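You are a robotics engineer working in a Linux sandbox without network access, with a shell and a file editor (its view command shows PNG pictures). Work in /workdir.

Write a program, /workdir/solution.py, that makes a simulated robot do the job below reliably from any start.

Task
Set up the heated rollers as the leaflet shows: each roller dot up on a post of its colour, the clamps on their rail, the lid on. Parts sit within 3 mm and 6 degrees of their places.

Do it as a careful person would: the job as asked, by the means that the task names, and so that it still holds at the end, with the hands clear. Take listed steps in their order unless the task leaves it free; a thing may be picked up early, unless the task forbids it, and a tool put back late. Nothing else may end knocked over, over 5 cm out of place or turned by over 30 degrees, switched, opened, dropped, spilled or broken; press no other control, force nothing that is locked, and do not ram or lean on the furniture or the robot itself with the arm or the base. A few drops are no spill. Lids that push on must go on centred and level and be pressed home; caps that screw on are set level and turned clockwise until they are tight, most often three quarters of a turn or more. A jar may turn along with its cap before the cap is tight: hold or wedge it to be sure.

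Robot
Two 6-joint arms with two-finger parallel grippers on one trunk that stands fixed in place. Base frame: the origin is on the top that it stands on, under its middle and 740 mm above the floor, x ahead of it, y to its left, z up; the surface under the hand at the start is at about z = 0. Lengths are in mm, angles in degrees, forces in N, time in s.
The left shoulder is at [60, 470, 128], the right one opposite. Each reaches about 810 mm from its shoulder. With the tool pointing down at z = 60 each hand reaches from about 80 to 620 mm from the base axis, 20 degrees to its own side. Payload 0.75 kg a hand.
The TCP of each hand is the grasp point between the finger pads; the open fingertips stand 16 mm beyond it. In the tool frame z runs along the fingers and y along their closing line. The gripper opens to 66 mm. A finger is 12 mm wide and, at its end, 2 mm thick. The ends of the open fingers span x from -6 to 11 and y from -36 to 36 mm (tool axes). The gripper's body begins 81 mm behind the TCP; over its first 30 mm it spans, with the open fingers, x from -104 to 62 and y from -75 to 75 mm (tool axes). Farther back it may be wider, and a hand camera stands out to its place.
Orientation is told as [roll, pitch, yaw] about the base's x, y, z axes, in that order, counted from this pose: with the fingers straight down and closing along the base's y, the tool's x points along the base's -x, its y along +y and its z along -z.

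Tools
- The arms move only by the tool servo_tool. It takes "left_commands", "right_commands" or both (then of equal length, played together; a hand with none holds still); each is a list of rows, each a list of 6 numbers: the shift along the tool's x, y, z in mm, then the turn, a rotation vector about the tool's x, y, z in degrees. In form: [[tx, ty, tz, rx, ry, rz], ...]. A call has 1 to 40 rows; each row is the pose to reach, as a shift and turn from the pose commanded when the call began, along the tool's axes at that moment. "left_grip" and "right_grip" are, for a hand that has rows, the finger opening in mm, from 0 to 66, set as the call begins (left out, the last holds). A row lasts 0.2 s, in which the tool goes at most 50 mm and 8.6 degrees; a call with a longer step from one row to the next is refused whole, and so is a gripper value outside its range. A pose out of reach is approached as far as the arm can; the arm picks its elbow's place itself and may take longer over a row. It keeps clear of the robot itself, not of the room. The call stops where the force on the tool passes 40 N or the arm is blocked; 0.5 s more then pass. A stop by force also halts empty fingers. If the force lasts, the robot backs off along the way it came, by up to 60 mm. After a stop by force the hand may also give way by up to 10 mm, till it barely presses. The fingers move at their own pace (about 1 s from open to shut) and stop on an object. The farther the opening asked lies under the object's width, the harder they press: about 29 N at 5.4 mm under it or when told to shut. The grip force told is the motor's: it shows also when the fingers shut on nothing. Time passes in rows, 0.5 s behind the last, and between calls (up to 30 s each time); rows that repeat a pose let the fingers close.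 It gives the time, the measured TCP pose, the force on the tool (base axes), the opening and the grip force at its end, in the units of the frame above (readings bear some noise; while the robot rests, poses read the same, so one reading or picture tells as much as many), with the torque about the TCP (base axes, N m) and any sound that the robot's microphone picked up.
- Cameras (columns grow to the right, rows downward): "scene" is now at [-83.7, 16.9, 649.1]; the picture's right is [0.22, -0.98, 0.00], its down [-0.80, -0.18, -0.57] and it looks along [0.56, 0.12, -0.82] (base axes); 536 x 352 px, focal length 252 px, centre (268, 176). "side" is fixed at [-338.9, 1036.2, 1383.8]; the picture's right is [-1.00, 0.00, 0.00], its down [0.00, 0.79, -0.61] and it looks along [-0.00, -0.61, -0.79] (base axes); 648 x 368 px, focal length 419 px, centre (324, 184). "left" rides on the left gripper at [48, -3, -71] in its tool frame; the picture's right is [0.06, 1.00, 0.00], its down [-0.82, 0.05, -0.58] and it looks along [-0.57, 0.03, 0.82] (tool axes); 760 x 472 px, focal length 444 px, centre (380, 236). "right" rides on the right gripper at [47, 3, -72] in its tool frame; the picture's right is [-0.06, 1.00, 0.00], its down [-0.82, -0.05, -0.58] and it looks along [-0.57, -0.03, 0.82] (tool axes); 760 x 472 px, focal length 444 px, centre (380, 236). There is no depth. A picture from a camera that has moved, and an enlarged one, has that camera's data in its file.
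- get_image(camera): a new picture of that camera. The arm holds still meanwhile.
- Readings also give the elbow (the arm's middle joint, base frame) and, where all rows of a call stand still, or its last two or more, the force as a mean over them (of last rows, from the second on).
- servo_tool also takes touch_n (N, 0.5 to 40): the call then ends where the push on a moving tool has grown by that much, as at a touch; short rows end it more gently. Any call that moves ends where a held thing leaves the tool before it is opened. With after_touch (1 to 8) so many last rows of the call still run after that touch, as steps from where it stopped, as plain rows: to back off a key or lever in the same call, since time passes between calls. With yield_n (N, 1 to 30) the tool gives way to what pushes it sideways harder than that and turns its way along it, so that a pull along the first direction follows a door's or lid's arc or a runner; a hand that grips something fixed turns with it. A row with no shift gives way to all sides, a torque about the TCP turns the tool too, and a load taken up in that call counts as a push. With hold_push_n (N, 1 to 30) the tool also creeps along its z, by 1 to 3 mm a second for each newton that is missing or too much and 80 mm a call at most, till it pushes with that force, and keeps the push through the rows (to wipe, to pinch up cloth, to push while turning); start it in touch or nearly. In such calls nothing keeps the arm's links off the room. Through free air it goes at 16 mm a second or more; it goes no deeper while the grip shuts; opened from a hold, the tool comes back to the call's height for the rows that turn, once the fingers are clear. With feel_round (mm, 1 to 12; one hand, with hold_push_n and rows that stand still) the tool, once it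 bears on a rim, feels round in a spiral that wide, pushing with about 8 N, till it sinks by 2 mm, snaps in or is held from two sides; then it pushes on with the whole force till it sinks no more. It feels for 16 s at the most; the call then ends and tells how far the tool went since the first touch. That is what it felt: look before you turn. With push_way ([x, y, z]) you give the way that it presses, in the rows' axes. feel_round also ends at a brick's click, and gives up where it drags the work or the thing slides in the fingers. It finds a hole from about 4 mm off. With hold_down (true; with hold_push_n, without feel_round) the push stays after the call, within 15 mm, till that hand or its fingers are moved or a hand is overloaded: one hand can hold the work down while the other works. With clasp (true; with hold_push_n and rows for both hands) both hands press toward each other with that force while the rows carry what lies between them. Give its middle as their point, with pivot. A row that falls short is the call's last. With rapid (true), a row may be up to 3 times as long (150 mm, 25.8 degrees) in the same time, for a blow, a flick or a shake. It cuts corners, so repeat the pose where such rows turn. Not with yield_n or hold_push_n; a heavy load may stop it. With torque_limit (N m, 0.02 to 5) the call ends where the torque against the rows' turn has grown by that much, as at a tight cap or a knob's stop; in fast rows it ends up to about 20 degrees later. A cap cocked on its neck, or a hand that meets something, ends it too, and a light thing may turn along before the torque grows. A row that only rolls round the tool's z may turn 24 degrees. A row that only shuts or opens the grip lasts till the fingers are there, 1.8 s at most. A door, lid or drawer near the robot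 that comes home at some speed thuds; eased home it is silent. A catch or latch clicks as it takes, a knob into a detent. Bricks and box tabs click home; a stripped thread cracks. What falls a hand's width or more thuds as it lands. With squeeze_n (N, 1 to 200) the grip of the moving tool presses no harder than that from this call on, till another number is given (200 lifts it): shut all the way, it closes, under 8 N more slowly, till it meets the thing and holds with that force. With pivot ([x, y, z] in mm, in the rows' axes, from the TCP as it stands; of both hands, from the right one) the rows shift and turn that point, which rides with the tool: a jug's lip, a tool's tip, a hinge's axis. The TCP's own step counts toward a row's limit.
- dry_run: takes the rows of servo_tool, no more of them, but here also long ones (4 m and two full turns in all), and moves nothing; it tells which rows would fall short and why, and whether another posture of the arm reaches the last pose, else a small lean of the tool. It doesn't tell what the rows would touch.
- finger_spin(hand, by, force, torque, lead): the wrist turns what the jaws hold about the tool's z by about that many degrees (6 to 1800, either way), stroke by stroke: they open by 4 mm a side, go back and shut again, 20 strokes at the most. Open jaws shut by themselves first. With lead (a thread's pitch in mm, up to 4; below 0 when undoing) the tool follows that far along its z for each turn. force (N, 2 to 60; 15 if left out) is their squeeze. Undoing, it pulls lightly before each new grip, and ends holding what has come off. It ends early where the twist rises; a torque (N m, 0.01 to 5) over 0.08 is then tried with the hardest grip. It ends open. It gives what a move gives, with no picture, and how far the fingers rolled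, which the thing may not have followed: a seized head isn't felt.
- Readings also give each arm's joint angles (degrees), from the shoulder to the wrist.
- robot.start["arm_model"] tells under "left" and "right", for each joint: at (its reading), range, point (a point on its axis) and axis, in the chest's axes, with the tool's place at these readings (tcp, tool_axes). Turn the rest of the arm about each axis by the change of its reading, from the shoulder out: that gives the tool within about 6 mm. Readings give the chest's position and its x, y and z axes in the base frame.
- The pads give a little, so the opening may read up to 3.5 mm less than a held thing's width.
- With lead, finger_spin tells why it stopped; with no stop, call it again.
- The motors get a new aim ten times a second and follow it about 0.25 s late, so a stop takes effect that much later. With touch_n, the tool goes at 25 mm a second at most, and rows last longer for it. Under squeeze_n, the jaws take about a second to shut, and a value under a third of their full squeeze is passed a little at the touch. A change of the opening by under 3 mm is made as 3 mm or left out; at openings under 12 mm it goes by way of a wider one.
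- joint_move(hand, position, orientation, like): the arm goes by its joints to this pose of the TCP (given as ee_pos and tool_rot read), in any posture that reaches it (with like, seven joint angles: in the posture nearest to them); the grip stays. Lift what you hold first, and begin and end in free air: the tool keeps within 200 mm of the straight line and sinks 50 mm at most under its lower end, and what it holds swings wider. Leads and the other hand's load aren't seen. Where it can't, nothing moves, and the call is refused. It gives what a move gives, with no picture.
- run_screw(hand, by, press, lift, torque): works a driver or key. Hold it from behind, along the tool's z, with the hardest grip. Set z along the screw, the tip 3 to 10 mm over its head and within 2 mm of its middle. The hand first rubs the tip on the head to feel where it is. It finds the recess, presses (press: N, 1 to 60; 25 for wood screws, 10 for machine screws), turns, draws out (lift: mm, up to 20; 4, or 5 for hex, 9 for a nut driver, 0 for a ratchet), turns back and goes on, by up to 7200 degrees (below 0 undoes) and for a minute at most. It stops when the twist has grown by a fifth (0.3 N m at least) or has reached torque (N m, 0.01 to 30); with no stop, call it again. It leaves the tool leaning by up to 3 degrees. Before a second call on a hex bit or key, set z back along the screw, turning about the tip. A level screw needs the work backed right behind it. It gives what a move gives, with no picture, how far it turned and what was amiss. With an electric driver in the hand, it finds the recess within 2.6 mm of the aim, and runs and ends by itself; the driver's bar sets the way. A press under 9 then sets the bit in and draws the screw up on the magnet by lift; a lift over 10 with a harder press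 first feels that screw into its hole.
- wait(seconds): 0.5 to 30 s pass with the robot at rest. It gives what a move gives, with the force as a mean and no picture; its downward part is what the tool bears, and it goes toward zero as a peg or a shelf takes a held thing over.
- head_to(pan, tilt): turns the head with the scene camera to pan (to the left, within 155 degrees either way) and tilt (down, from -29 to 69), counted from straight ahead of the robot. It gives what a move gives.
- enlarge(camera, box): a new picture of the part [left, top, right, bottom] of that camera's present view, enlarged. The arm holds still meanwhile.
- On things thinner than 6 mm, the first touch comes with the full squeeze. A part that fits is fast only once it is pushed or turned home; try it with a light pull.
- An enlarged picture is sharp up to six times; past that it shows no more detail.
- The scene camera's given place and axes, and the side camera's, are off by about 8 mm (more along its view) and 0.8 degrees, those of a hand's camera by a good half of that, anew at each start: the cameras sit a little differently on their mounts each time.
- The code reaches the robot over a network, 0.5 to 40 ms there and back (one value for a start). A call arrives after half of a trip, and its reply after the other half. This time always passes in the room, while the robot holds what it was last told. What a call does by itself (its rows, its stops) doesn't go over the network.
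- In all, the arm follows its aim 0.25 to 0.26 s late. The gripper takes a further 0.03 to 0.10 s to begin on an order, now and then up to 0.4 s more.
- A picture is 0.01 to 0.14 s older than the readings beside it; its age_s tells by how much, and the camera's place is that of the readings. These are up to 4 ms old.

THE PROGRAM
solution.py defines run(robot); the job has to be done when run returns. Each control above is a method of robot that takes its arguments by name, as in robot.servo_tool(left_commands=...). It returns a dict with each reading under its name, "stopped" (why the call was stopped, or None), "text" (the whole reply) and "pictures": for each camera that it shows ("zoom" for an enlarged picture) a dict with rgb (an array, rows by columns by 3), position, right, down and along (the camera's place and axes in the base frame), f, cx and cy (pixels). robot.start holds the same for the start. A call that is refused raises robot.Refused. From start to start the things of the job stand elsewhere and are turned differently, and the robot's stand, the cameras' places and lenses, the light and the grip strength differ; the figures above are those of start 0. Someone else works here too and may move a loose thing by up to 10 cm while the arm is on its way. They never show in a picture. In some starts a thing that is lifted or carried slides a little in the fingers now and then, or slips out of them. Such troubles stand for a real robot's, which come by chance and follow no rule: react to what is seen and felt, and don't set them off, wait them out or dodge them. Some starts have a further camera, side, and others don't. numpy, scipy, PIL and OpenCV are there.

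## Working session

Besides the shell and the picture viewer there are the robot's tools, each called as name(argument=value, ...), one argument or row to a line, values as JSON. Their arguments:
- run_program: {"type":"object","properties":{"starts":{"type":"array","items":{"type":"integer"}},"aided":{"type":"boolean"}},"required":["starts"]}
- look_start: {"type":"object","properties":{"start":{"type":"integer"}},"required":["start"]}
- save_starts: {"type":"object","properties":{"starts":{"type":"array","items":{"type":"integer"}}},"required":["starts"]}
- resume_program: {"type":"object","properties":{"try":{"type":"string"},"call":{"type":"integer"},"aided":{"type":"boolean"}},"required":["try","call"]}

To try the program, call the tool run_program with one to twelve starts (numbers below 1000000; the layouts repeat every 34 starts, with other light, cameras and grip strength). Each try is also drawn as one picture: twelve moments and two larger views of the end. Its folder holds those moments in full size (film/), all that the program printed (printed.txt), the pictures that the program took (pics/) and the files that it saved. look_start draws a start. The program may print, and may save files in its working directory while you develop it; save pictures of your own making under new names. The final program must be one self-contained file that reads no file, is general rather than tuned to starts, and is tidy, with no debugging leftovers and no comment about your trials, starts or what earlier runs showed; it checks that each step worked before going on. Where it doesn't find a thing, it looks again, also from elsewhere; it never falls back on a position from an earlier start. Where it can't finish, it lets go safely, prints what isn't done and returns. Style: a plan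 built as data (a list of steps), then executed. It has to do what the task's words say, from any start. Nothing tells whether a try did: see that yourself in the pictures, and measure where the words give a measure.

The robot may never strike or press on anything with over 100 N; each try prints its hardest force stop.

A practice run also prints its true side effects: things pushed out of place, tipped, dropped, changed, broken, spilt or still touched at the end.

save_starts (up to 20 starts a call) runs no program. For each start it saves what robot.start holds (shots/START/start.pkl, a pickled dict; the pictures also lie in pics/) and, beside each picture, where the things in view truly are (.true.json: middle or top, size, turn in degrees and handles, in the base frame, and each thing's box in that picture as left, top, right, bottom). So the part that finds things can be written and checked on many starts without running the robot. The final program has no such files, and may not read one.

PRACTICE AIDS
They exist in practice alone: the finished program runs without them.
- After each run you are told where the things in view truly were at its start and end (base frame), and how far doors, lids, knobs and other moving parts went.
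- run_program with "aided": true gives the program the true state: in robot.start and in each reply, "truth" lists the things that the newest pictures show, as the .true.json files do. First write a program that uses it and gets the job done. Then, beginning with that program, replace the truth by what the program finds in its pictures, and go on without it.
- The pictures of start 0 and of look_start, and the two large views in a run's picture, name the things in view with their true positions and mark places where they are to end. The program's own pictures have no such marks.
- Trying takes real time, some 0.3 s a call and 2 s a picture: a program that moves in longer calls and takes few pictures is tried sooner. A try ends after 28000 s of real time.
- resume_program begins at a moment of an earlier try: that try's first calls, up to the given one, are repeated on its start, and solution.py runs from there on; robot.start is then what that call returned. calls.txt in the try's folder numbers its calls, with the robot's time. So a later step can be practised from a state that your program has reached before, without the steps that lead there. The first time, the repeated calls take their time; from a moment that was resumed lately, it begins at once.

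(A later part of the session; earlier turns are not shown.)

```bash
cd /workdir && cat src/40_world.py
```

```text
# ---------------------------------------------------------------- what stands where

WORK_AREA = corners((50, 510), (-460, 290), (0, 70))
HEATER_SHAPE = [corners(*[(-half, half) for half in HEATER_HALF], (0, DECK_Z))]
BOXES = {'clamp': [(12.5, (14.5, 13, 12.5)), (32, (1.5, 10, 6))],
         'lid': [(LID_HEIGHT / 2, (*LID_HALF, LID_HEIGHT / 2)), (BAR_Z - 8, (*BAR_HALF[:2], 14))]}


@dataclass(eq=False)
class Thing:
    """A part at the pose T, or in its place on the heater.  sure is False while a roller's ends may be mixed up."""
    kind: str
    T: np.ndarray
    place: tuple = None
    sure: bool = True


class World:
    """What is known of the heater and the parts.

    The belief holds the errors of the arms and cameras, the heater's pose and the dot of each standing roller,
    which is counted in the heater's frame once the roller is in its place.
    """

    def __init__(self, robot):
        self.robot, self.belief = robot, Belief()
        self.arms = [Arm(robot, name, self.belief) for name in ('right', 'left')]
        self.belief.put('scene', np.zeros(6), SCENE_SIGMA)
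        self.things, self.spots, self.leaflet_x = [], [], 500.

    def heater(self, values=None):
        x, y, yaw = (values or self.belief)['heater']
        return flat(x, y, yaw * DEG)

    def seat(self, place):
        kind, x, y = place
        return self.heater() @ flat(x, y, 0, LEDGE_Z if kind == 'lid' else DECK_Z)

    def filled(self, place):
        return any(thing.place == place for thing in self.things)

    def where(self, thing):
        if thing in self.belief:
            return pose(self.landmark(thing) - ROLLER_HEIGHT * UP)
        return self.seat(thing.place) if thing.place else thing.T

    def floor(self, point):
        """The height of what lies under a point."""
        return DECK_Z if (np.abs(apply(inv(self.heater()), point)[:2]) < HEATER_HALF).all() else FLOOR_Z

    def add(self, kind, T, place=None, sure=True):
        thing = Thing(kind, T, place, sure)
        self.things.append(thing)
        if kind in ROLLER_RADIUS and place:
            self.belief.put(thing, (*place[1:], DECK_Z + ROLLER_HEIGHT), (1.5, 1.5, 0.3))
        elif kind in ROLLER_RADIUS and sure and T[2, 2] > 0.98:
            self.belief.put(thing, apply(T, ROLLER_HEIGHT * UP), (20, 20, 2.5))
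        return thing

    def remove(self, thing):
        self.things.remove(thing)
        self.belief.drop(thing)

    # Landmarks are the rings of the free posts and the dots of the standing rollers.

    def landmarks(self, on_heater):
        dots = [thing for thing in self.things if thing in self.belief and bool(thing.place) == on_heater]
        return dots + [post for post in POSTS if on_heater and not self.filled(post)]

    def landmark(self, owner, values=None):
        if owner in POSTS:
            return apply(self.heater(values), (*owner[1:], DECK_Z))
        dot = (values or self.belief)[owner]
        return apply(self.heater(values), dot) if owner.place else dot

    def points(self, on_heater):
        return np.array([self.landmark(owner) for owner in self.landmarks(on_heater)]).reshape(-1, 3)

    def match(self, view, marks, on_heater, gate):
        """The marks that belong to known landmarks, by their owners."""
        owners = self.landmarks(on_heater)
        if not owners or not marks:
            return {}
        points = np.array([self.landmark(owner) for owner in owners])
        seen = np.array([[complex(*view.on_level(mark.pixel, point[2])[:2]) for point in points] for mark in marks])
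        alike = np.array([[mark.colour == owner[0] and mark.ring if owner in POSTS else
                           mark.colour == owner.kind and 0.7 < mark.radius / view.scale(point) / DOT_RADIUS < 1.4
                           for owner, point in zip(owners, points)] for mark in marks])
        pairs = match_points(seen, points[:, 0] + 1j * points[:, 1], alike, gate, max(4., gate / 5))
        return {owners[j]: marks[i] for i, j in pairs}

    def register(self, view, sensor, camera, found):
        """Correct the belief and the view's camera by the marks found; camera gives its pose for the sensor's errors."""
        self.belief.put('jitter', np.zeros(6), np.multiply(JITTER_SIGMA, 0.2 if sensor == 'scene' else 1))
        if found:
            pixels = np.array([mark.pixel for mark in found.values()])

            def misses(values):
                points = [self.landmark(owner, values) for owner in found]
                return (view.project(points, nudge(camera(values[sensor]), values['jitter'])) - pixels) / 0.4

            names = [sensor, 'jitter', 'heater'] + [owner for owner in found if owner not in POSTS]
            self.belief.mean, self.belief.cov = self.belief.solve(names, misses)
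        view.camera = nudge(camera(self.belief[sensor]), self.belief['jitter'])

    def look(self, arm):
        """A picture by an arm's camera, and the landmarks that it shows."""
        picture = arm.picture()
        view = View(picture, arm.camera(self.belief[arm.name]), arm.gain)
        view.black_out(arm.lens.silhouette([finger_shape(arm.opening, side) for side in (1, -1)], np.eye(4), 22) > 0)
        marks = find_rings(view, self.belief['heater'], 170) + find_dots(view)
        gate = max(11., 50. / (1 + len(arm.views)))
        found = self.match(view, marks, True, gate)
        strays = [mark for mark in marks if mark.ring and all(mark is not other for other in found.values())]
        if len(found) < max(2, 3 * len(strays)):
            found = {}
        drift = [np.linalg.norm(view.on_level(mark.pixel, point[2]) - point)
                 for owner, mark in found.items() for point in [self.landmark(owner)]]
        if len(arm.views) >= CALIBRATION_VIEWS and found and np.median(drift) > 3.5:
            self.belief.loosen('heater', (4, 4, 2))
        found.update(self.match(view, marks, False, gate))
        self.register(view, arm.name, arm.camera, found)
        if len(found) >= 4:
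            arm.views.append(arm.tool())
        return view, found, marks

    def find_heater(self, view, marks):
        """Put the heater where its posts best explain the rings and dots."""
        marks = [mark for mark in marks if mark.colour]
        seen = np.array([complex(*view.on_level(mark.pixel, DECK_Z + ROLLER_HEIGHT * (not mark.ring))[:2])
                         for mark in marks])
        posts = np.array([complex(x, y) for _, x, y in POSTS])
        alike = np.array([[mark.colour == post[0] for post in POSTS] for mark in marks])
        best, best_score = None, 0
        for (i, j), (k, m) in itertools.combinations(np.argwhere(alike), 2):
            if abs(posts[j] - posts[m]) > 75 and abs(abs((seen[i] - seen[k]) / (posts[j] - posts[m])) - 1) < 0.05:
                spin = (seen[i] - seen[k]) / (posts[j] - posts[m])
                centre = seen[i] - spin * posts[j]
                gap = np.where(alike, np.abs(seen[:, None] - centre - spin * posts), np.inf).min(0)
                score = np.maximum(1 - (gap / 5) ** 2, 0).sum()
                if score > best_score:
                    best, best_score = np.array([centre.real, centre.imag, np.angle(spin) / DEG]), score
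        if best_score < 6:
            raise Trouble('the heater is not to be seen')
        if 'heater' not in self.belief or (np.abs(wrap(best - self.belief['heater'], 360)) > (2.5, 2.5, 1)).any():
            self.belief.put('heater', best, (30, 30, 5))

    def add_standing(self, view, marks):
        """Add the standing rollers whose dots are not yet accounted for."""
        for mark in marks:
            known = [self.landmark(thing) for thing in self.things if thing in self.belief]
            if mark.ring or not mark.colour or any(np.linalg.norm(view.on_level(mark.pixel, dot[2]) - dot) < 9 for dot in known):
                continue
            high = view.on_level(mark.pixel, DECK_Z + ROLLER_HEIGHT)
            posts = [post for post in POSTS if post[0] == mark.colour and not self.filled(post)
                     and np.linalg.norm((high - self.seat(post)[:3, 3])[:2]) < 4]
            top = (DECK_Z if posts else self.floor(high)) + ROLLER_HEIGHT
            if stands_at(view, mark, top):
                self.add(mark.colour, pose(view.on_level(mark.pixel, top) - ROLLER_HEIGHT * UP), *posts)

    def shapes(self, without=None):
        return [(SHAPES[thing.kind], self.where(thing)) for thing in self.things if thing is not without]

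    def missing(self, kind):
        held = [arm.held.kind for arm in self.arms if arm.held]
        return [place[0] for place in PLACES].count(kind) - (held + [thing.kind for thing in self.things]).count(kind)

    def add_by_colour(self, view, kind):
        """Add the things of a kind that are still missing where patches of its colour have their shape."""
        if self.missing(kind) <= 0:
            return
        others = self.shapes() + [(HEATER_SHAPE, self.heater())] * (kind == 'lid')
        patches = view.mask(kind)
        for shape, T in others:
            patches &= 1 - view.silhouette(shape, T, 3)
        count, _, stats, centres = cv2.connectedComponentsWithStats(cv2.morphologyEx(patches, cv2.MORPH_OPEN, np.ones((3, 3))))
        candidates = []
        for i in range(1, count):
            point = view.on_level(centres[i], FLOOR_Z + 20)
            if stats[i, cv2.CC_STAT_AREA] / view.scale(point) ** 2 > (8000 if kind == 'lid' else 150) and point[0] < 560:
                floor = 0. if kind == 'lid' else self.floor(view.on_level(centres[i], DECK_Z + 15))
                candidates.append(recognise(view, kind, view.on_level(centres[i], floor + 20), floor, others))
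        added = []
        for T, fit in sorted(candidates, key=lambda candidate: -candidate[1]):
            middle = apply(T, MIDDLES[kind])
            if fit > 0.3 and self.missing(kind) > 0 and all(np.linalg.norm(middle - other) > 20 for other in added):
                if kind == 'lid':
                    T, _ = fit_shape([view.crop(middle, 220, 260)], kind, T, pose(middle), (6, 6, 0.5, 0.2, 0.2, 4), (6, 3))
                self.add(kind, T, sure=kind not in ROLLER_RADIUS)
                added.append(middle)

    def refine(self, thing, view):
        """Measure a loose thing anew in a close view."""
        kind, middle = thing.kind, apply(thing.T, MIDDLES[thing.kind])
        if kind == 'lid':
            T, agree = fit_shape([view], kind, thing.T, pose(middle), (6, 6, 1, 0.3, 0.3, 4), (24, 12, 6, 3))
        else:
            others, floor = self.shapes(thing), self.floor(middle)
            guess, _ = recognise(view, kind, middle, floor, others)
            if kind in ROLLER_RADIUS and guess[:3, 2] @ thing.T[:3, 2] < 0:
                guess = guess @ END_OVER_END
            sigma = (8, 8, 8, 12, 12, 10 * (kind == 'clamp')) if floor > FLOOR_Z else (3, 3, 3, 7, 7, 10 * (kind == 'clamp'))
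            T, agree = max((fit_shape([view], kind, start, start @ pose(MIDDLES[kind]), sigma, (10, 6, 3))
                            for start in (guess, thing.T)), key=lambda fit: fit[1])
            if cover(view, kind, T, others) < 0.6:
                agree = 0
        if agree < 30:
            raise Trouble(f'a {kind} part is not where it was')
        if kind in ROLLER_RADIUS:
            thing.sure &= T[:3, 2] @ thing.T[:3, 2] > 0.8
        thing.T = T

    def find_spots(self, view):
        """Bare spots of the table, where a part can be set down to be taken anew."""
        heater = view.silhouette(HEATER_SHAPE, self.heater())
        self.spots = []
        for spot in corners(np.arange(110, 440, 25), np.arange(-300, 160, 25), [0]):
            pixels = view.project(spot + np.array([circle(radius) for radius in range(2, 32, 2)]))
            rgb = cv2.blur(view.sample(pixels), (3, 3))
            yellow = np.subtract(*chroma(rgb))
            if (view.shows(pixels).all() and not heater[tuple(pixels.astype(int).T[::-1])].any()
                    and 0.16 < yellow.min() and yellow.max() < 0.5 and rgb.sum(-1).min() > 0.7 * rgb.sum(-1).max()):
                self.spots.append(spot)

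    def scene(self, area, pan=0, tilt=56):
        """A sharp view of an area by the scene camera, and that camera's pose as a function of its errors."""
        self.robot.head_to(pan=pan, tilt=tilt)
        picture = scene_picture(self.robot, area)

        def camera(errors):
            return camera_pose(picture) @ nudge(np.eye(4), errors)

        return View(picture, camera(self.belief['scene']), white_balance(picture)), camera

    def take_stock(self, view, marks):
        self.add_standing(view, marks)
        for kind in (*ROLLER_RADIUS, 'clamp', 'lid'):
            self.add_by_colour(view, kind)

    def survey(self, **head):
        """Find the heater and all loose things anew with the scene camera."""
        view, camera = self.scene(WORK_AREA, **head)
        marks = find_rings(view, (290, 40), 300) + find_dots(view)
        for thing in [thing for thing in self.things if not thing.place]:
            self.remove(thing)
        self.find_heater(view, marks)
        self.register(view, 'scene', camera, self.match(view, marks, True, 15))
        self.take_stock(view, marks)
        self.register(view, 'scene', camera, self.match(view, marks, False, 5))
        self.find_spots(view)
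        self.leaflet_x = max(self.leaflet_x, apply(self.heater(), HEATER_SHAPE[0])[:, 0].max() + 20)

    def solids(self, without=None):
        """All that a hand keeps clear of, as upright boxes with round corners: (middle, half size, radius)."""
        def post(T, radius, low, high):
            return T @ pose((low + high) / 2 * UP), (radius, radius, (high - low) / 2), radius

        solids = [(pose((300, 0, -100)), (900, 900, 100), 0),
                  (pose((self.leaflet_x, -30, 0), ry(17 * DEG)) @ pose((50, 0, 100)), (50, 280, 200), 0),
                  post(np.eye(4), 38, 0, 700), post(np.eye(4), 58, 0, 45)]
        solids += [post(flat(*arm.chain.shoulder[:2], 0), radius, 0, high) for arm in self.arms
                   for radius, high in ((106, 22), (68, 80), (55, 165))]
        if 'heater' in self.belief:
            solids += [(self.heater() @ pose(DECK_Z / 2 * UP), (*HEATER_HALF, DECK_Z / 2), 0),
                       (self.heater() @ pose((BAYS[0][1], 0, RAIL_Z - 9)), (14, 64, 9), 0)]
            solids += [post(self.seat(place), POST_RADIUS[place[0]], 0, POST_Z - DECK_Z)
                       for place in POSTS if not self.filled(place)]
        for thing in self.things:
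            if thing is not without:
                T = self.where(thing)
                if thing.kind in ROLLER_RADIUS:
                    solids.append(post(T, ROLLER_RADIUS[thing.kind], 0, ROLLER_HEIGHT))
                else:
                    solids += [(T @ pose(middle * UP), half, 0) for middle, half in BOXES[thing.kind]]
        return solids
```

```bash
cd /workdir && cat src/50_plan.py
```

```text
# ---------------------------------------------------------------- grasps, routes and viewpoints

LIFT = 80.
RELAY_COST = 7.
GAP = 6.  # between an open finger and the thing

# The gripper behind its fingers as balls: x, y, z in the tool frame and the radius.
BODY = np.array([(x, y, -98, 22) for x in (-10, 10) for y in (-58, -20, 20, 58)]
                + [(54, 0, -80, 15), (-80, -8, -120, 31), (-80, 8, -120, 31), (-40, 0, -120, 31),
                   (0, 0, -150, 42), (0, 0, -200, 52)], float)


@dataclass
class Grasp:
    """A way to hold a thing: the tool's pose in the thing's frame, the width between the pads, and a rating."""
    G: np.ndarray
    width: float
    cost: float = 0.


@dataclass
class Held:
    kind: str
    grasp: Grasp


def grasps(kind):
    def grasp(height, yaw, lean, width, cost=0., pad=10., frame=np.eye(4)):
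        return Grasp(frame @ tool_pose(height * UP, yaw * DEG, lean * DEG) @ pose((-2.8, 0, -pad)), width,
                     cost + (lean / 35) ** 2)

    if kind == 'lid':
        return [grasp(BAR_Z, 0, lean, 2 * BAR_HALF[1], pad=7.) for lean in range(-25, 56, 5)]
    if kind == 'clamp':
        return ([grasp(29 + 5 * abs(np.sin(lean * DEG)), 90, lean, 3., pad=16.5) for lean in range(-50, 51, 10)]
                + [grasp(20, 0, 0, 26., 4., frame=pose(MIDDLES[kind], ry(roll * DEG)) @ pose(-MIDDLES[kind]))
                   for roll in (-65, -50, 50, 65)])
    return [grasp(ROLLER_HEIGHT - depth, 0, lean, 2 * ROLLER_RADIUS[kind], (depth - 13) / 10, frame=end)
            for end in (np.eye(4), END_OVER_END) for depth in (13, 26)
            for lean in (-60, -45, -30, -15, 0, 10, 20, 30, 40, 50, 60, 70)]


def alike_turns(kind):
    """The turns that leave a thing as it was."""
    return pose(R=rz(np.arange(0, 360, 15 if kind in ROLLER_RADIUS else 180) * DEG))


def hand_balls(opening):
    fingers = np.concatenate([finger_shape(opening, side) for side in (1, -1)])
    return np.r_[np.c_[fingers, np.zeros(len(fingers))], BODY]


def load_points(held):
    """Points all over a held thing, in the tool frame."""
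    box = np.concatenate(SHAPES[held.kind])
    low, high = box.min(0), box.max(0)
    points = corners(*[np.linspace(a, b, int((b - a) / 22) + 2) for a, b in zip(low[:2], high[:2])], (0, high[2] / 2))
    return apply(inv(held.grasp.G), points)


def clearance(tools, balls, solids):
    """For each tool pose, the least distance from the balls that ride on the tool to the solids."""
    points = apply(tools, balls[:, :3]).astype(np.float32)
    least = np.full(len(tools), 60.)
    reach = np.linalg.norm(balls[:, :3], axis=1).max() + 60
    for T, half, radius in solids:
        back = inv(T).astype(np.float32)
        near = np.flatnonzero((np.abs(apply(back, tools[:, :3, 3])) < np.add(half, reach)).all(1))
        out = np.abs(points[near] @ back[:3, :3].T + back[:3, 3]) - np.float32([half[0] - radius, half[1] - radius, half[2]])
        side = np.hypot(np.maximum(out[..., 0], 0), np.maximum(out[..., 1], 0)) - radius
        side += np.minimum(np.maximum(out[..., 0], out[..., 1]), 0)
        gap = np.hypot(np.maximum(side, 0), np.maximum(out[..., 2], 0)) + np.minimum(np.maximum(side, out[..., 2]), 0)
        least[near] = np.minimum(least[near], (gap - balls[:, 3]).min(1, initial=60))
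    return least


def strain(arm, tools):
    """How awkward these tool poses are for an arm; infinite where it can't take them."""
    q = arm.joints(tools) / DEG
    waist, lift, fold, roll, pitch, spin = np.moveaxis(q, -1, 0)
    margin = np.minimum(q - arm.limits[:, 0] / DEG, arm.limits[:, 1] / DEG - q).min(-1)
    elbow_out = arm.side * UPPER_ARM * np.sin(lift * DEG) * np.sin(waist * DEG)
    possible = (margin > 4) & (fold > 32) & (pitch > 14) & (elbow_out < 70) & (np.abs(roll) < 120) & (np.abs(waist) < 125)
    cost = ((np.maximum(55 - fold, 0) / 20) ** 2 + (np.maximum(14 - margin, 0) / 10) ** 2
            + (np.maximum(30 - pitch, 0) / 15) ** 2 + (roll / 70) ** 2 + (spin / 130) ** 2)
    return np.where(possible, cost, np.inf)


def crowding(cost, tools, balls, solids, wanted, least):
    """The cost of tool poses, raised where their clearance is under the wanted one, infinite under the least."""
    possible = np.isfinite(cost)
    room = clearance(tools[possible], balls, solids)
    cost = cost.copy()
    cost[possible] += np.where(room < least, np.inf, 5 * (np.maximum(wanted - room, 0) / (wanted - least)) ** 2)
    return cost


def resemble(tools, tool):
    return ((np.linalg.norm(tools[..., :3, 3] - tool[:3, 3], axis=-1) < 25)
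            & ((tools[..., :3, :3] * tool[:3, :3]).sum((-1, -2)) > 1 + 2 * np.cos(24 * DEG)))


class Planner:
    """Chooses which hand takes which part how, by way of the table where no one grasp suits both ends."""

    def __init__(self, world):
        self.world, self.failures = world, []

    def holds(self, arm, kind, poses, grasp, solids, favourite=None):
        """For things at these poses, the least cost of a grasp and the tool's pose for it."""
        tools = poses[:, None] @ alike_turns(kind) @ grasp.G
        roll = np.arcsin(np.abs(tools[..., 2, 1]).clip(0, 1)) / DEG
        steep = (tools[..., 2, 2] < -0.3) & (roll < 32)
        cost = np.full(tools.shape[:2], np.inf)
        if steep.any():
            cost[steep] = (strain(arm, tools[steep]) + strain(arm, shifted(tools[steep], LIFT * UP)) / 3
                           + (roll[steep] / 10) ** 2 + 4 * (1 + tools[steep][:, 2, 2]))
            seated = poses[:, 2, 3, None] > DECK_Z - 1
            cost += seated * (np.maximum(angle_between(tools[..., :3, 2], -UP) - 25, 0) / 7) ** 2
            for failed in self.failures:
                cost += 3 * resemble(tools, failed)
            if favourite:
                cost += 2.5 * ~(resemble(tools, favourite[1]) & (arm is favourite[0]))
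            cost = crowding(cost, tools, hand_balls(grasp.width + 2 * GAP), solids, 7., -1.5)
        return cost.min(1), tools[np.arange(len(poses)), cost.argmin(1)]

    def stops(self, kind, solids):
        """Poses on bare spots of the table that are clear of everything, spread out."""
        spots = np.array(self.world.spots).reshape(-1, 3)
        spots = spots[clearance(pose(spots + 55 * UP), np.array([[0, 0, 0, 0], [0, 0, -5., 0]]), solids) > 44]
        chosen = []
        for spot in sorted(spots, key=lambda spot: abs(spot[1]) + abs(spot[0] - 200) / 3):
            if len(chosen) < 12 and all(np.linalg.norm(spot - other) > 45 for other in chosen):
                chosen.append(spot)
        upright, other = rests(kind)[:2]
        turns = [pose(R=rz(yaw * DEG)) for yaw in range(0, 360, 30)]
        ways = [upright] + [T @ other for T in turns] if kind in ROLLER_RADIUS else [T @ upright for T in turns[:6]]
        return np.array([shifted(T, spot) for spot in chosen for T in ways]).reshape(-1, 4, 4)

    def routes(self, place, solids, relays):
        """Where a part may be put next, and the cost that remains from each of those poses to the place."""
        kind = place[0]
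        goals = self.world.seat(place)[None]
        if not relays or kind == 'lid':
            return goals, np.zeros(1), self.table(kind, goals, solids)
        goals = np.r_[goals, self.stops(kind, solids)]
        table = self.table(kind, goals, solids)
        remaining = np.r_[0, np.full(len(goals) - 1, np.inf)]
        for _ in range(3):
            onward = (table + remaining).min(1, keepdims=True)
            remaining[1:] = (table + onward).min(0)[1:] + RELAY_COST + 3 * (goals[1:, 2, 2] < 0.9)
        return goals, remaining, table

    def ways(self, kind):
        return [(arm, grasp) for arm in self.world.arms for grasp in grasps(kind)]

    def table(self, kind, poses, solids):
        return np.array([self.holds(arm, kind, poses, grasp, solids)[0] + grasp.cost / 2 for arm, grasp in self.ways(kind)])

    def choose_pick(self, place, things, favourite=None):
        """The thing, arm, grasp and tool pose with which the way to the place begins.

        Ways that are unlike the favourite (arm, tool pose) cost more.
        """
        kind = place[0]
        ways = self.ways(kind)
        starts, tools = np.zeros((len(things), len(ways))), {}
        for i, thing in enumerate(things):
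            solids = self.world.solids(thing)
            for k, (arm, grasp) in enumerate(ways):
                (cost,), (tools[i, k],) = self.holds(arm, kind, self.world.where(thing)[None], grasp, solids, favourite)
                starts[i, k] = cost + grasp.cost / 2
        for relays in (False, True):
            _, remaining, table = self.routes(place, self.world.solids(things[0] if len(things) == 1 else None), relays)
            total = starts + (table + remaining).min(1)
            if total.min() < RELAY_COST + 3:
                break
        if not np.isfinite(total.min()):
            raise Trouble(f'no way is free from a {kind} part to its place')
        i, k = np.unravel_index(total.argmin(), total.shape)
        return things[i], *ways[k], tools[i, k]

    def choose_put(self, arm, place):
        """The pose to which the held part goes next, whether that is its place, and the tool's pose there."""
        solids = self.world.solids()
        for relays in (False, True):
            goals, remaining, _ = self.routes(place, solids, relays)
            cost, tools = self.holds(arm, place[0], goals, arm.held.grasp, solids)
            total = cost + remaining
            if total.min() < RELAY_COST + 2:
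                break
        if not np.isfinite(total.min()):
            raise Trouble(f'no way is free for the {place[0]} part in the hand')
        return total.argmin() == 0, tools[total.argmin()]

    def balls(self, arm, opening=None):
        balls = hand_balls(arm.opening if opening is None else opening)
        return np.r_[balls, np.pad(load_points(arm.held), ((0, 0), (0, 1)))] if arm.held else balls

    def sight(self, arm, tools, points, opening=None):
        """For each tool pose, how many of the points its camera would show."""
        fingers = [finger_shape(arm.opening if opening is None else opening, side) for side in (1, -1)]
        hidden = arm.lens.silhouette(fingers, np.eye(4), 12)
        if arm.held:
            hidden |= arm.lens.silhouette(SHAPES[arm.held.kind], inv(arm.held.grasp.G), 12)
        pixels = arm.lens.project(apply(inv(tools), points))
        column, row = np.moveaxis(np.clip(pixels, 0, arm.lens.size - 1).astype(int), -1, 0)
        return (arm.lens.shows(pixels, 30) & (hidden[row, column] == 0)).sum(-1)

    def viewpoint(self, arm, tool, points, needed, opening=None):
        """A pose near a working pose that shows so many of the points, with a free way over to above it."""
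        offsets = corners((-70, -35, 0, 25, 50, 80, 115), (-35, 0, 35), (50, 65, 80, 100, 125, 150))
        toward_camera = unit(np.cross(tool[:3, 1], -UP))
        tools = shifted(tool, offsets @ np.array([toward_camera, np.cross(UP, toward_camera), UP]))
        cost = (strain(arm, tools) + np.linalg.norm(offsets * (1.2, 2, 1), axis=1) / 40
                + 12 * (1 - np.minimum(self.sight(arm, tools, points, opening) / needed, 1)) ** 1.5)
        balls, solids = self.balls(arm, opening), self.world.solids()
        cost = crowding(cost, tools, balls, solids, 22., 8.)
        if not np.isfinite(cost.min()):
            raise Trouble('there is no room to look at the work')
        return tools[cost.argmin()]

    def vantage(self, arm, point, distances, rating):
        """A pose from which the camera looks at a point; rating adds its own cost to each candidate."""
        yaw, lean, distance = corners(np.arange(0, 360, 15) * DEG, np.arange(-30, 61, 10) * DEG, distances).T
        tools = tool_pose(np.zeros((len(yaw), 3)), yaw, lean)
        ahead = arm.mount[:3, 3] + distance[:, None] * [-np.sin(18 * DEG), 0, np.cos(18 * DEG)]
        tools = shifted(tools, point - (tools[:, :3, :3] @ ahead[..., None])[..., 0])
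        cost = crowding(strain(arm, tools) + rating(tools), tools, self.balls(arm), self.world.solids(), 55., 35.)
        if not np.isfinite(cost.min()):
            raise Trouble('there is no room to look from')
        return tools[cost.argmin()]

    def path(self, arm, goal):
        """A joint path to a tool pose, raised on the way as far as needed to keep clear."""
        part = np.linspace(0, 1, 41)[:, None]
        balls, solids = self.balls(arm), self.world.solids()
        start, end = arm.q, arm.joints(goal)
        best, best_score = None, -np.inf
        for height, wait in itertools.product((0, 25, 50, 90, 140), (0, 0.15)):
            path = start + np.clip((part - wait) / (1 - 2 * wait), 0, 1) * (end - start)
            raised = shifted(arm.chain.forward(path), height * np.minimum(np.minimum(part, 1 - part) / 0.2, 1) * UP)
            path[:, :3] = arm.chain.inverse(raised)[:, :3]
            tools = arm.tool(path)
            room = clearance(tools, balls, solids)
            from_ends = np.linalg.norm(tools[:, None, :3, 3] - tools[[0, -1], :3, 3], axis=-1)
            wanted = np.minimum((room[[0, -1]] - 2 + from_ends / 6).min(1), 28)
            elbow_out = arm.side * UPPER_ARM * np.sin(path[:, 1]) * np.sin(path[:, 0])
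            score = min((room - wanted).min(), 0) - max(elbow_out.max() - 80, 0) - height / 40 - wait
            if score > best_score and path[:, 2].min() > 24 * DEG or best is None:
                best, best_score = path, score
        return best
```

```bash
cd /workdir && cat src/60_job.py; cat dev/dbg.py; cat build.sh
```

```text
# ---------------------------------------------------------------- the job

# How far over its place a part first meets what takes it.
ENTRY = {'clamp': RAIL_Z - DECK_Z, 'lid': DECK_Z - LEDGE_Z, **{kind: POST_Z - DECK_Z for kind in ROLLER_RADIUS}}

# Points of each kind of thing that a view has to show for a good measure.
OUTPOSTS = {'clamp': corners((-15, 15), (-13, 13), (0, 30)),
            'lid': corners((-143, 143), (-73, 73), (LID_HEIGHT,)),
            **{kind: corners((-r, r), (-r, r), (0, ROLLER_HEIGHT)) for kind, r in ROLLER_RADIUS.items()}}

# Where a part that is stopped at its entry is tried next, as shifts away from the camera and across.
RETRIES = ((0, 0), (0, 0), (2, 0), (-2, 0), (0, 2), (0, -2))


class Job:
    def __init__(self, robot):
        self.world = World(robot)
        self.planner = Planner(self.world)

    def travel(self, arm, goal):
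        """Take a hand to a pose through free air, with the other hand out of the way."""
        for other in self.world.arms:
            if other is not arm:
                self.park(other)
        arm.follow(self.planner.path(arm, goal), 0.7 if arm.held else 1.)

    def park(self, arm):
        goal = tool_pose((320, arm.side * 460, 280), 0)
        if np.linalg.norm(arm.miss(goal)) > 45:
            arm.follow(self.planner.path(arm, goal), 0.7 if arm.held else 1.)

    def survey(self, **head):
        for arm in self.world.arms:
            self.park(arm)
        self.world.survey(**head)

    def calibrate(self, arm):
        """Learn an arm's errors from unlike views of the heater and, if they are on its side, the loose rollers."""
        world = self.world

        def look_at(points):
            def rating(tools):
                likeness = sum(np.exp(-(np.linalg.norm(turn_of(inv(view) @ tools), axis=1) / DEG / 35) ** 2)
                               for view in arm.views + tried)
                return 3 * likeness - 0.5 * np.minimum(self.planner.sight(arm, tools, points), 11)

            tried.append(self.planner.vantage(arm, points.mean(0), (200, 240, 280), rating))
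            self.travel(arm, tried[-1])
            world.look(arm)

        tried = []
        while len(arm.views) < CALIBRATION_VIEWS:
            if len(tried) > len(arm.views) + 2:
                raise Trouble(f'the {arm.name} camera does not make out the heater')
            look_at(world.points(True))
        loose = world.points(False)
        if tried and len(loose) >= 4 and arm.side * loose[:, 1].mean() > 0:
            look_at(loose)

    def inspect(self, thing):
        """Look at an end of a roller that doesn't stand dot up, to tell which end has the dot."""
        world = self.world
        arm = min(world.arms, key=lambda arm: np.linalg.norm(thing.T[:3, 3] - arm.chain.shoulder))
        self.calibrate(arm)
        middle, axis = apply(thing.T, MIDDLES[thing.kind]), thing.T[:3, 2]

        def rating(tools):
            slant = angle_between(axis, apply(tools, arm.mount[:3, 3]) - middle)
            return (np.maximum(np.minimum(slant, 180 - slant) - 40, 0) / 8) ** 2

        self.travel(arm, self.planner.vantage(arm, middle, (160, 200), rating))
        view, _, _ = world.look(arm)
        world.refine(thing, view)
        if thing.T[:3, 2] @ (view.camera[:3, 3] - middle) < 0:
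            thing.T = thing.T @ END_OVER_END
        dot = view.project(apply(thing.T, ROLLER_HEIGHT * UP))
        if not any(np.linalg.norm(mark.pixel - dot) < 5 * view.scale(middle) for mark in find_dots(view)):
            thing.T = thing.T @ END_OVER_END
        thing.sure = True

    def view_of(self, arm, thing, tool, opening=None):
        """The pose near a working pose from which the hand's camera shows a thing."""
        dotted = thing in self.world.belief
        points = apply(self.world.where(thing), circle(6, ROLLER_HEIGHT, 4) if dotted else OUTPOSTS[thing.kind])
        return self.planner.viewpoint(arm, tool, points, len(points), opening)

    def approach(self, arm, thing, grasp, tool):
        """Go to where the hand's camera shows a loose thing, and measure it there."""
        world, opening = self.world, grasp.width + 2 * GAP
        self.calibrate(arm)
        self.travel(arm, self.view_of(arm, thing, tool, opening))
        arm.open(opening)
        if thing in world.belief:
            world.belief.loosen(thing, (3, 3, 0))
        view, found, marks = world.look(arm)
        if thing not in world.belief:
            world.refine(thing, view)
        elif thing not in found:
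            raise Trouble(f'a {thing.kind} roller is not where it was')
        world.add_standing(view, marks)

    def pick(self, place):
        """Choose a part for that place, and look at it until the view suits the grasp; then take it."""
        things = [thing for thing in self.world.things if thing.kind == place[0] and not thing.place]
        if not things:
            raise Trouble(f'no loose {place[0]} part is to be seen')
        things, looked = [thing for thing in things if thing.sure] or things[:1], None
        for _ in range(5):
            if not things[0].sure:
                self.inspect(things[0])
            thing, arm, grasp, tool = self.planner.choose_pick(place, things, looked)
            if looked and looked[0] is arm and resemble(tool, looked[1]):
                return self.take(arm, thing, grasp, tool)
            self.approach(arm, thing, grasp, tool)
            things, looked = [thing], (arm, tool)
        raise Trouble(f'the views of a {place[0]} part disagree')

    def take(self, arm, thing, grasp, tool):
        self.planner.failures.append(tool)
        arm.open(grasp.width + 2 * GAP)
        over = shifted(tool, (28 if thing.kind in ROLLER_RADIUS else 18) * UP)
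        arm.glide(shifted(tool, min(arm.miss(tool)[2], LIFT) * UP), over)
        arm.settle(over, 2, 8)
        arm.glide(tool, pace=0.3, bold=0.75, free=False)
        arm.settle(tool, 2, 1.5 if thing.kind == 'clamp' else 2.5, tries=2)
        if np.abs(arm.miss(tool)).max() > 6:
            raise Trouble(f'the fingers do not get down round a {thing.kind} part')
        arm.grip(0)
        if not grasp.width - 5 < arm.opening < grasp.width + 3:
            raise Trouble(f'the fingers have not shut on a {thing.kind} part')
        off = inv(tool) @ arm.tool()
        arm.held = Held(thing.kind, Grasp(grasp.G @ pose(off[:3, 3] * (1, 0, 1), ry(turn_of(off)[1])), grasp.width))
        self.world.remove(thing)
        arm.glide(shifted(arm.tool(), LIFT * UP))
        self.planner.failures.pop()

    def measure_held(self, arm):
        """Measure how the part sits in the fingers; tell how many of the heater's landmarks showed beside it."""
        world, kind, grasp = self.world, arm.held.kind, arm.held.grasp
        view, found, _ = world.look(arm)
        tool = view.camera @ inv(arm.camera(world.belief[arm.name])) @ arm.tool()
        across = unit(tool[:3, 1] * (1, 1, 0))
        frame = pose(apply(tool, 10 * UP), np.c_[np.cross(across, UP), across, UP])
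        views, T = [view], tool @ inv(grasp.G)
        if kind == 'lid':
            scene, _ = world.scene(apply(T, OUTPOSTS[kind]))
            views.append(scene.crop(apply(T, MIDDLES[kind]), 220))
            views[-1].black_out(True)
        fits = []
        for swing in (0, 12, -12, 24, -24):
            start = frame @ pose(R=ry(swing * DEG)) @ inv(frame) @ T
            fits.append(fit_shape(views, kind, start, frame, (4, 1.5, 5, 1, 6, 1), (20, 10, 5, 3)))
            T_seen, agree = max(fits, key=lambda fit: fit[1])
            if agree >= 40 and cover(view, kind, T_seen) > 0.75:
                grasp.G = inv(T_seen) @ tool
                return len(set(found) & set(world.landmarks(True)))
        raise Trouble(f'the {kind} part is not seen in the hand')

    def put(self, arm, place):
        """Put the held part in its place, or on the table on its way there."""
        world, kind = self.world, arm.held.kind
        home, tool = self.planner.choose_put(arm, place)
        goal = tool @ inv(arm.held.grasp.G)
        local = inv(world.heater()) @ goal
        self.travel(arm, self.planner.viewpoint(arm, tool, world.points(True), 5 if home else np.inf))
        if self.measure_held(arm) < 2 and home and kind != 'lid':
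            raise Trouble('the heater is not where it was')
        self.planner.failures.append(tool)
        if home:
            goal = self.insert(arm, local)
        else:
            self.set_down(arm, goal)
        arm.grip(arm.held.grasp.width + 2 * GAP)
        arm.held = None
        thing = world.add(kind, goal, place if home else None)
        if home:
            arm.glide(shifted(arm.tool(), 45 * UP), self.view_of(arm, thing, arm.tool()))
            self.confirm(arm, thing)
        else:
            arm.glide(shifted(arm.tool(), 55 * UP))
        self.planner.failures.pop()

    def hover(self, arm, goal, height):
        """Bring the held part to that height over a pose."""
        tool = goal @ arm.held.grasp.G
        arm.glide(shifted(tool, min(max(arm.miss(tool)[2], height), LIFT) * UP), shifted(tool, height * UP))

    def sink(self, arm, goal, height):
        """Lower the held part to that height over a pose, as far as it goes; tell how much is left."""
        return_to = inv(arm.held.grasp.G)[:3, 3]
        arm.lower(arm.miss(goal @ arm.held.grasp.G, return_to)[2] - height)
        return arm.miss(goal @ arm.held.grasp.G, return_to)[2] - height

    def touch_down(self, arm, goal):
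        for _ in range(3):
            left = self.sink(arm, goal, -0.5)
            if left < 3:
                return
        if left > 6:
            raise Trouble(f'the {arm.held.kind} part does not go down')

    def set_down(self, arm, goal):
        self.hover(arm, goal, 16)
        self.touch_down(arm, goal)

    def insert(self, arm, local):
        """Lower the held part into its place, given in the heater's frame, and give that place in the base frame."""
        world, entry = self.world, ENTRY[arm.held.kind]
        for ahead, aside in RETRIES:
            self.hover(arm, world.heater() @ local, entry + 13)
            self.measure_held(arm)
            goal = world.heater() @ local
            tool = goal @ arm.held.grasp.G
            across = unit(tool[:3, 1] * (1, 1, 0))
            tool = shifted(tool, ahead * np.cross(across, UP) + aside * across)
            foot = inv(arm.held.grasp.G)[:3, 3]
            arm.settle(shifted(tool, (entry + 10) * UP), 0.9, 5, foot, 4)
            depth = max(entry - 16, 0)
            arm.glide(shifted(tool, depth * UP), pace=0.3, bold=0.75, free=False)
            left = arm.miss(tool, foot)[2] - depth
            if left < (entry - depth) / 2 + 0.5:
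                if depth + left > 2.5:
                    self.touch_down(arm, goal)
                return goal
            arm.glide(shifted(arm.tool(), 12 * UP), free=False)
        raise Trouble(f'the {arm.held.kind} part does not go in')

    def confirm(self, arm, thing):
        """See that a part which has been let go sits in its place."""
        world = self.world
        view, found, _ = world.look(arm)
        seat = world.seat(thing.place)
        if thing.kind in ROLLER_RADIUS:
            seated = thing in found and np.linalg.norm((world.where(thing) - seat)[:3, 3]) < 3
        else:
            T, agree = fit_shape([view], thing.kind, seat, seat, (2, 2, 3, 3, 3, 3), (6, 3))
            seated = agree >= 25 and np.abs((inv(seat) @ T)[:3, 3]).max() < 3
        if not seated:
            world.remove(thing)
            raise Trouble(f'a {thing.kind} part does not sit in its place')

    def fill(self, place):
        """Bring a part to a place, looking anew and trying again after any trouble."""
        troubles = 0
        while not self.world.filled(place):
            try:
                holder = next((arm for arm in self.world.arms if arm.held), None)
                if holder:
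                    self.put(holder, place)
                else:
                    self.pick(place)
            except Trouble as trouble:
                troubles += 1
                print(trouble)
                if troubles > 2:
                    raise
                self.recover()

    def recover(self):
        for arm in self.world.arms:
            if not arm.held and arm.opening < 10:
                arm.grip(20)
            if arm.tool()[2, 3] < 200:
                arm.glide(shifted(arm.tool(), 70 * UP), free=False)
        self.survey()


PLAN = ([('survey',)] + [('fill', post) for post in POSTS]
        + [('survey',)] + [('fill', bay) for bay in BAYS]
        + [('survey',), ('fill', PLACES[-1])])


def run(robot):
    job = Job(robot)
    for name, *arguments in PLAN:
        getattr(job, name)(*arguments)
    for arm in job.world.arms:
        job.park(arm)


# ======== development wrapper
import pickle, time, sys, traceback, os
np.set_printoptions(precision=1, suppress=True, linewidth=200)
LOG = open('trace.txt', 'w')
class Rec:
    def __init__(s, robot): s.r=robot; s.start=robot.start; s.Refused=robot.Refused; s.log=[]; s.n=0; s.last=robot.start
    def __getattr__(s,n):
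        def f(**k):
            r=getattr(s.r,n)(**k); s.n+=1
            if 'time_s' in r: s.last=r
            s.log.append((n,k,dict(r,pictures={c:{a:b for a,b in p.items() if a!='rgb'} for c,p in r.get('pictures',{}).items()})))
            if 'sound' in r.get('text','').lower() or 'heard' in r.get('text','').lower(): say('SOUND',[l for l in r['text'].split('\n') if 'ound' in l or 'heard' in l])
            return r
        return f
REC=None; FITS=[]
def say(*a): print('[%d %.0fs]'%(REC.n,REC.last['time_s']),*a,file=LOG,flush=True)
def hook(owner,name,after=None,before=None):
    old=getattr(owner,name) if owner else globals()[name]
    def new(*a,**k):
        if before: before(*a,**k)
        r=old(*a,**k)
        if after: after(r,*a,**k)
        return r
    if owner: setattr(owner,name,new)
    else: globals()[name]=new
def lean(T): return float(angle_between(T[:3,2],-UP))
hook(Arm,'glide',lambda r,a,*p,**k: say('   glide',a.name[0],'z%.0f'%p[-1][2,3],'miss',a.miss(p[-1]),'rot',turn_of(a.tool()@inv(p[-1]))/DEG,'F',np.array(REC.last[a.name+'_force'])))
hook(Arm,'grip',lambda r,a,o: say('   grip',o,'->',a.opening,REC.last[a.name+'_grasp_force']))
hook(Job,'travel',lambda r,j,a,g: say('  travel',a.name[0],g[:3,3],'lean %.0f'%lean(g),'q',np.round(a.q/DEG),'miss',a.miss(g)))
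def _look(r,w,a):
    v,found,marks=r
    e=[np.linalg.norm(v.project(w.landmark(o))-m.pixel) for o,m in found.items()] or [0]
    say('  look',a.name[0],'marks',len(marks),'found',len(found),'heater',len(set(found)&set(w.landmarks(True))),'res %.1f/%.1f'%(np.median(e),max(e)),'jit',w.belief['jitter'],'H',w.belief['heater'])
hook(World,'look',_look)
def _fit(r,views,kind,T,frame,sigma,reaches=None):
    d=inv(frame)@r[0]@inv(T)@frame
    say('  fit',kind,'agree',r[1],'d',d[:3,3],turn_of(d)/DEG,'at',apply(r[0],MIDDLES[kind]))
    FITS.append((REC.n,kind,T,r[0],[(v.camera,v.f,v.centre,v.size) for v in views]))
hook(None,'fit_shape',_fit)
hook(Planner,'choose_pick',lambda r,p,place,*a: say(' PICK',place,r[1].name[0],'at',p.world.where(r[0])[:3,3],'lean %.0f'%lean(r[3]),'w',r[2].width))
hook(Planner,'choose_put',lambda r,p,arm,place: say(' PUT',place,'home' if r[0] else 'table',r[1][:3,3],'lean %.0f'%lean(r[1])))
hook(World,'survey',lambda r,w,*a,**k: say('SURVEY H',w.belief['heater'],'missing',{k:w.missing(k) for k in SHAPES if w.missing(k)},'scene',w.belief['scene'],[(t.kind,t.T[:3,3]) for t in w.things if t not in w.belief and not t.place]))
_init=Trouble.__init__
def _tr(s,*a): say('TROUBLE',*a); _init(s,*a)
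Trouble.__init__=_tr
_run=run
def run(robot):
    global REC
    REC=Rec(robot); t0=time.time()
    try: _run(REC)
    except Exception: traceback.print_exc(file=LOG); print('EXC',traceback.format_exc()[-120:])
    print('calls',REC.n,'sim %.0f real %.0f'%(REC.last['time_s'],time.time()-t0))
    pickle.dump((REC.log,FITS),open('log.pkl','wb')); LOG.close()
#!/bin/bash
cd /workdir; cat src/[0-9]*.py > dev/sol.py; cat dev/sol.py "$@" > solution.py
```

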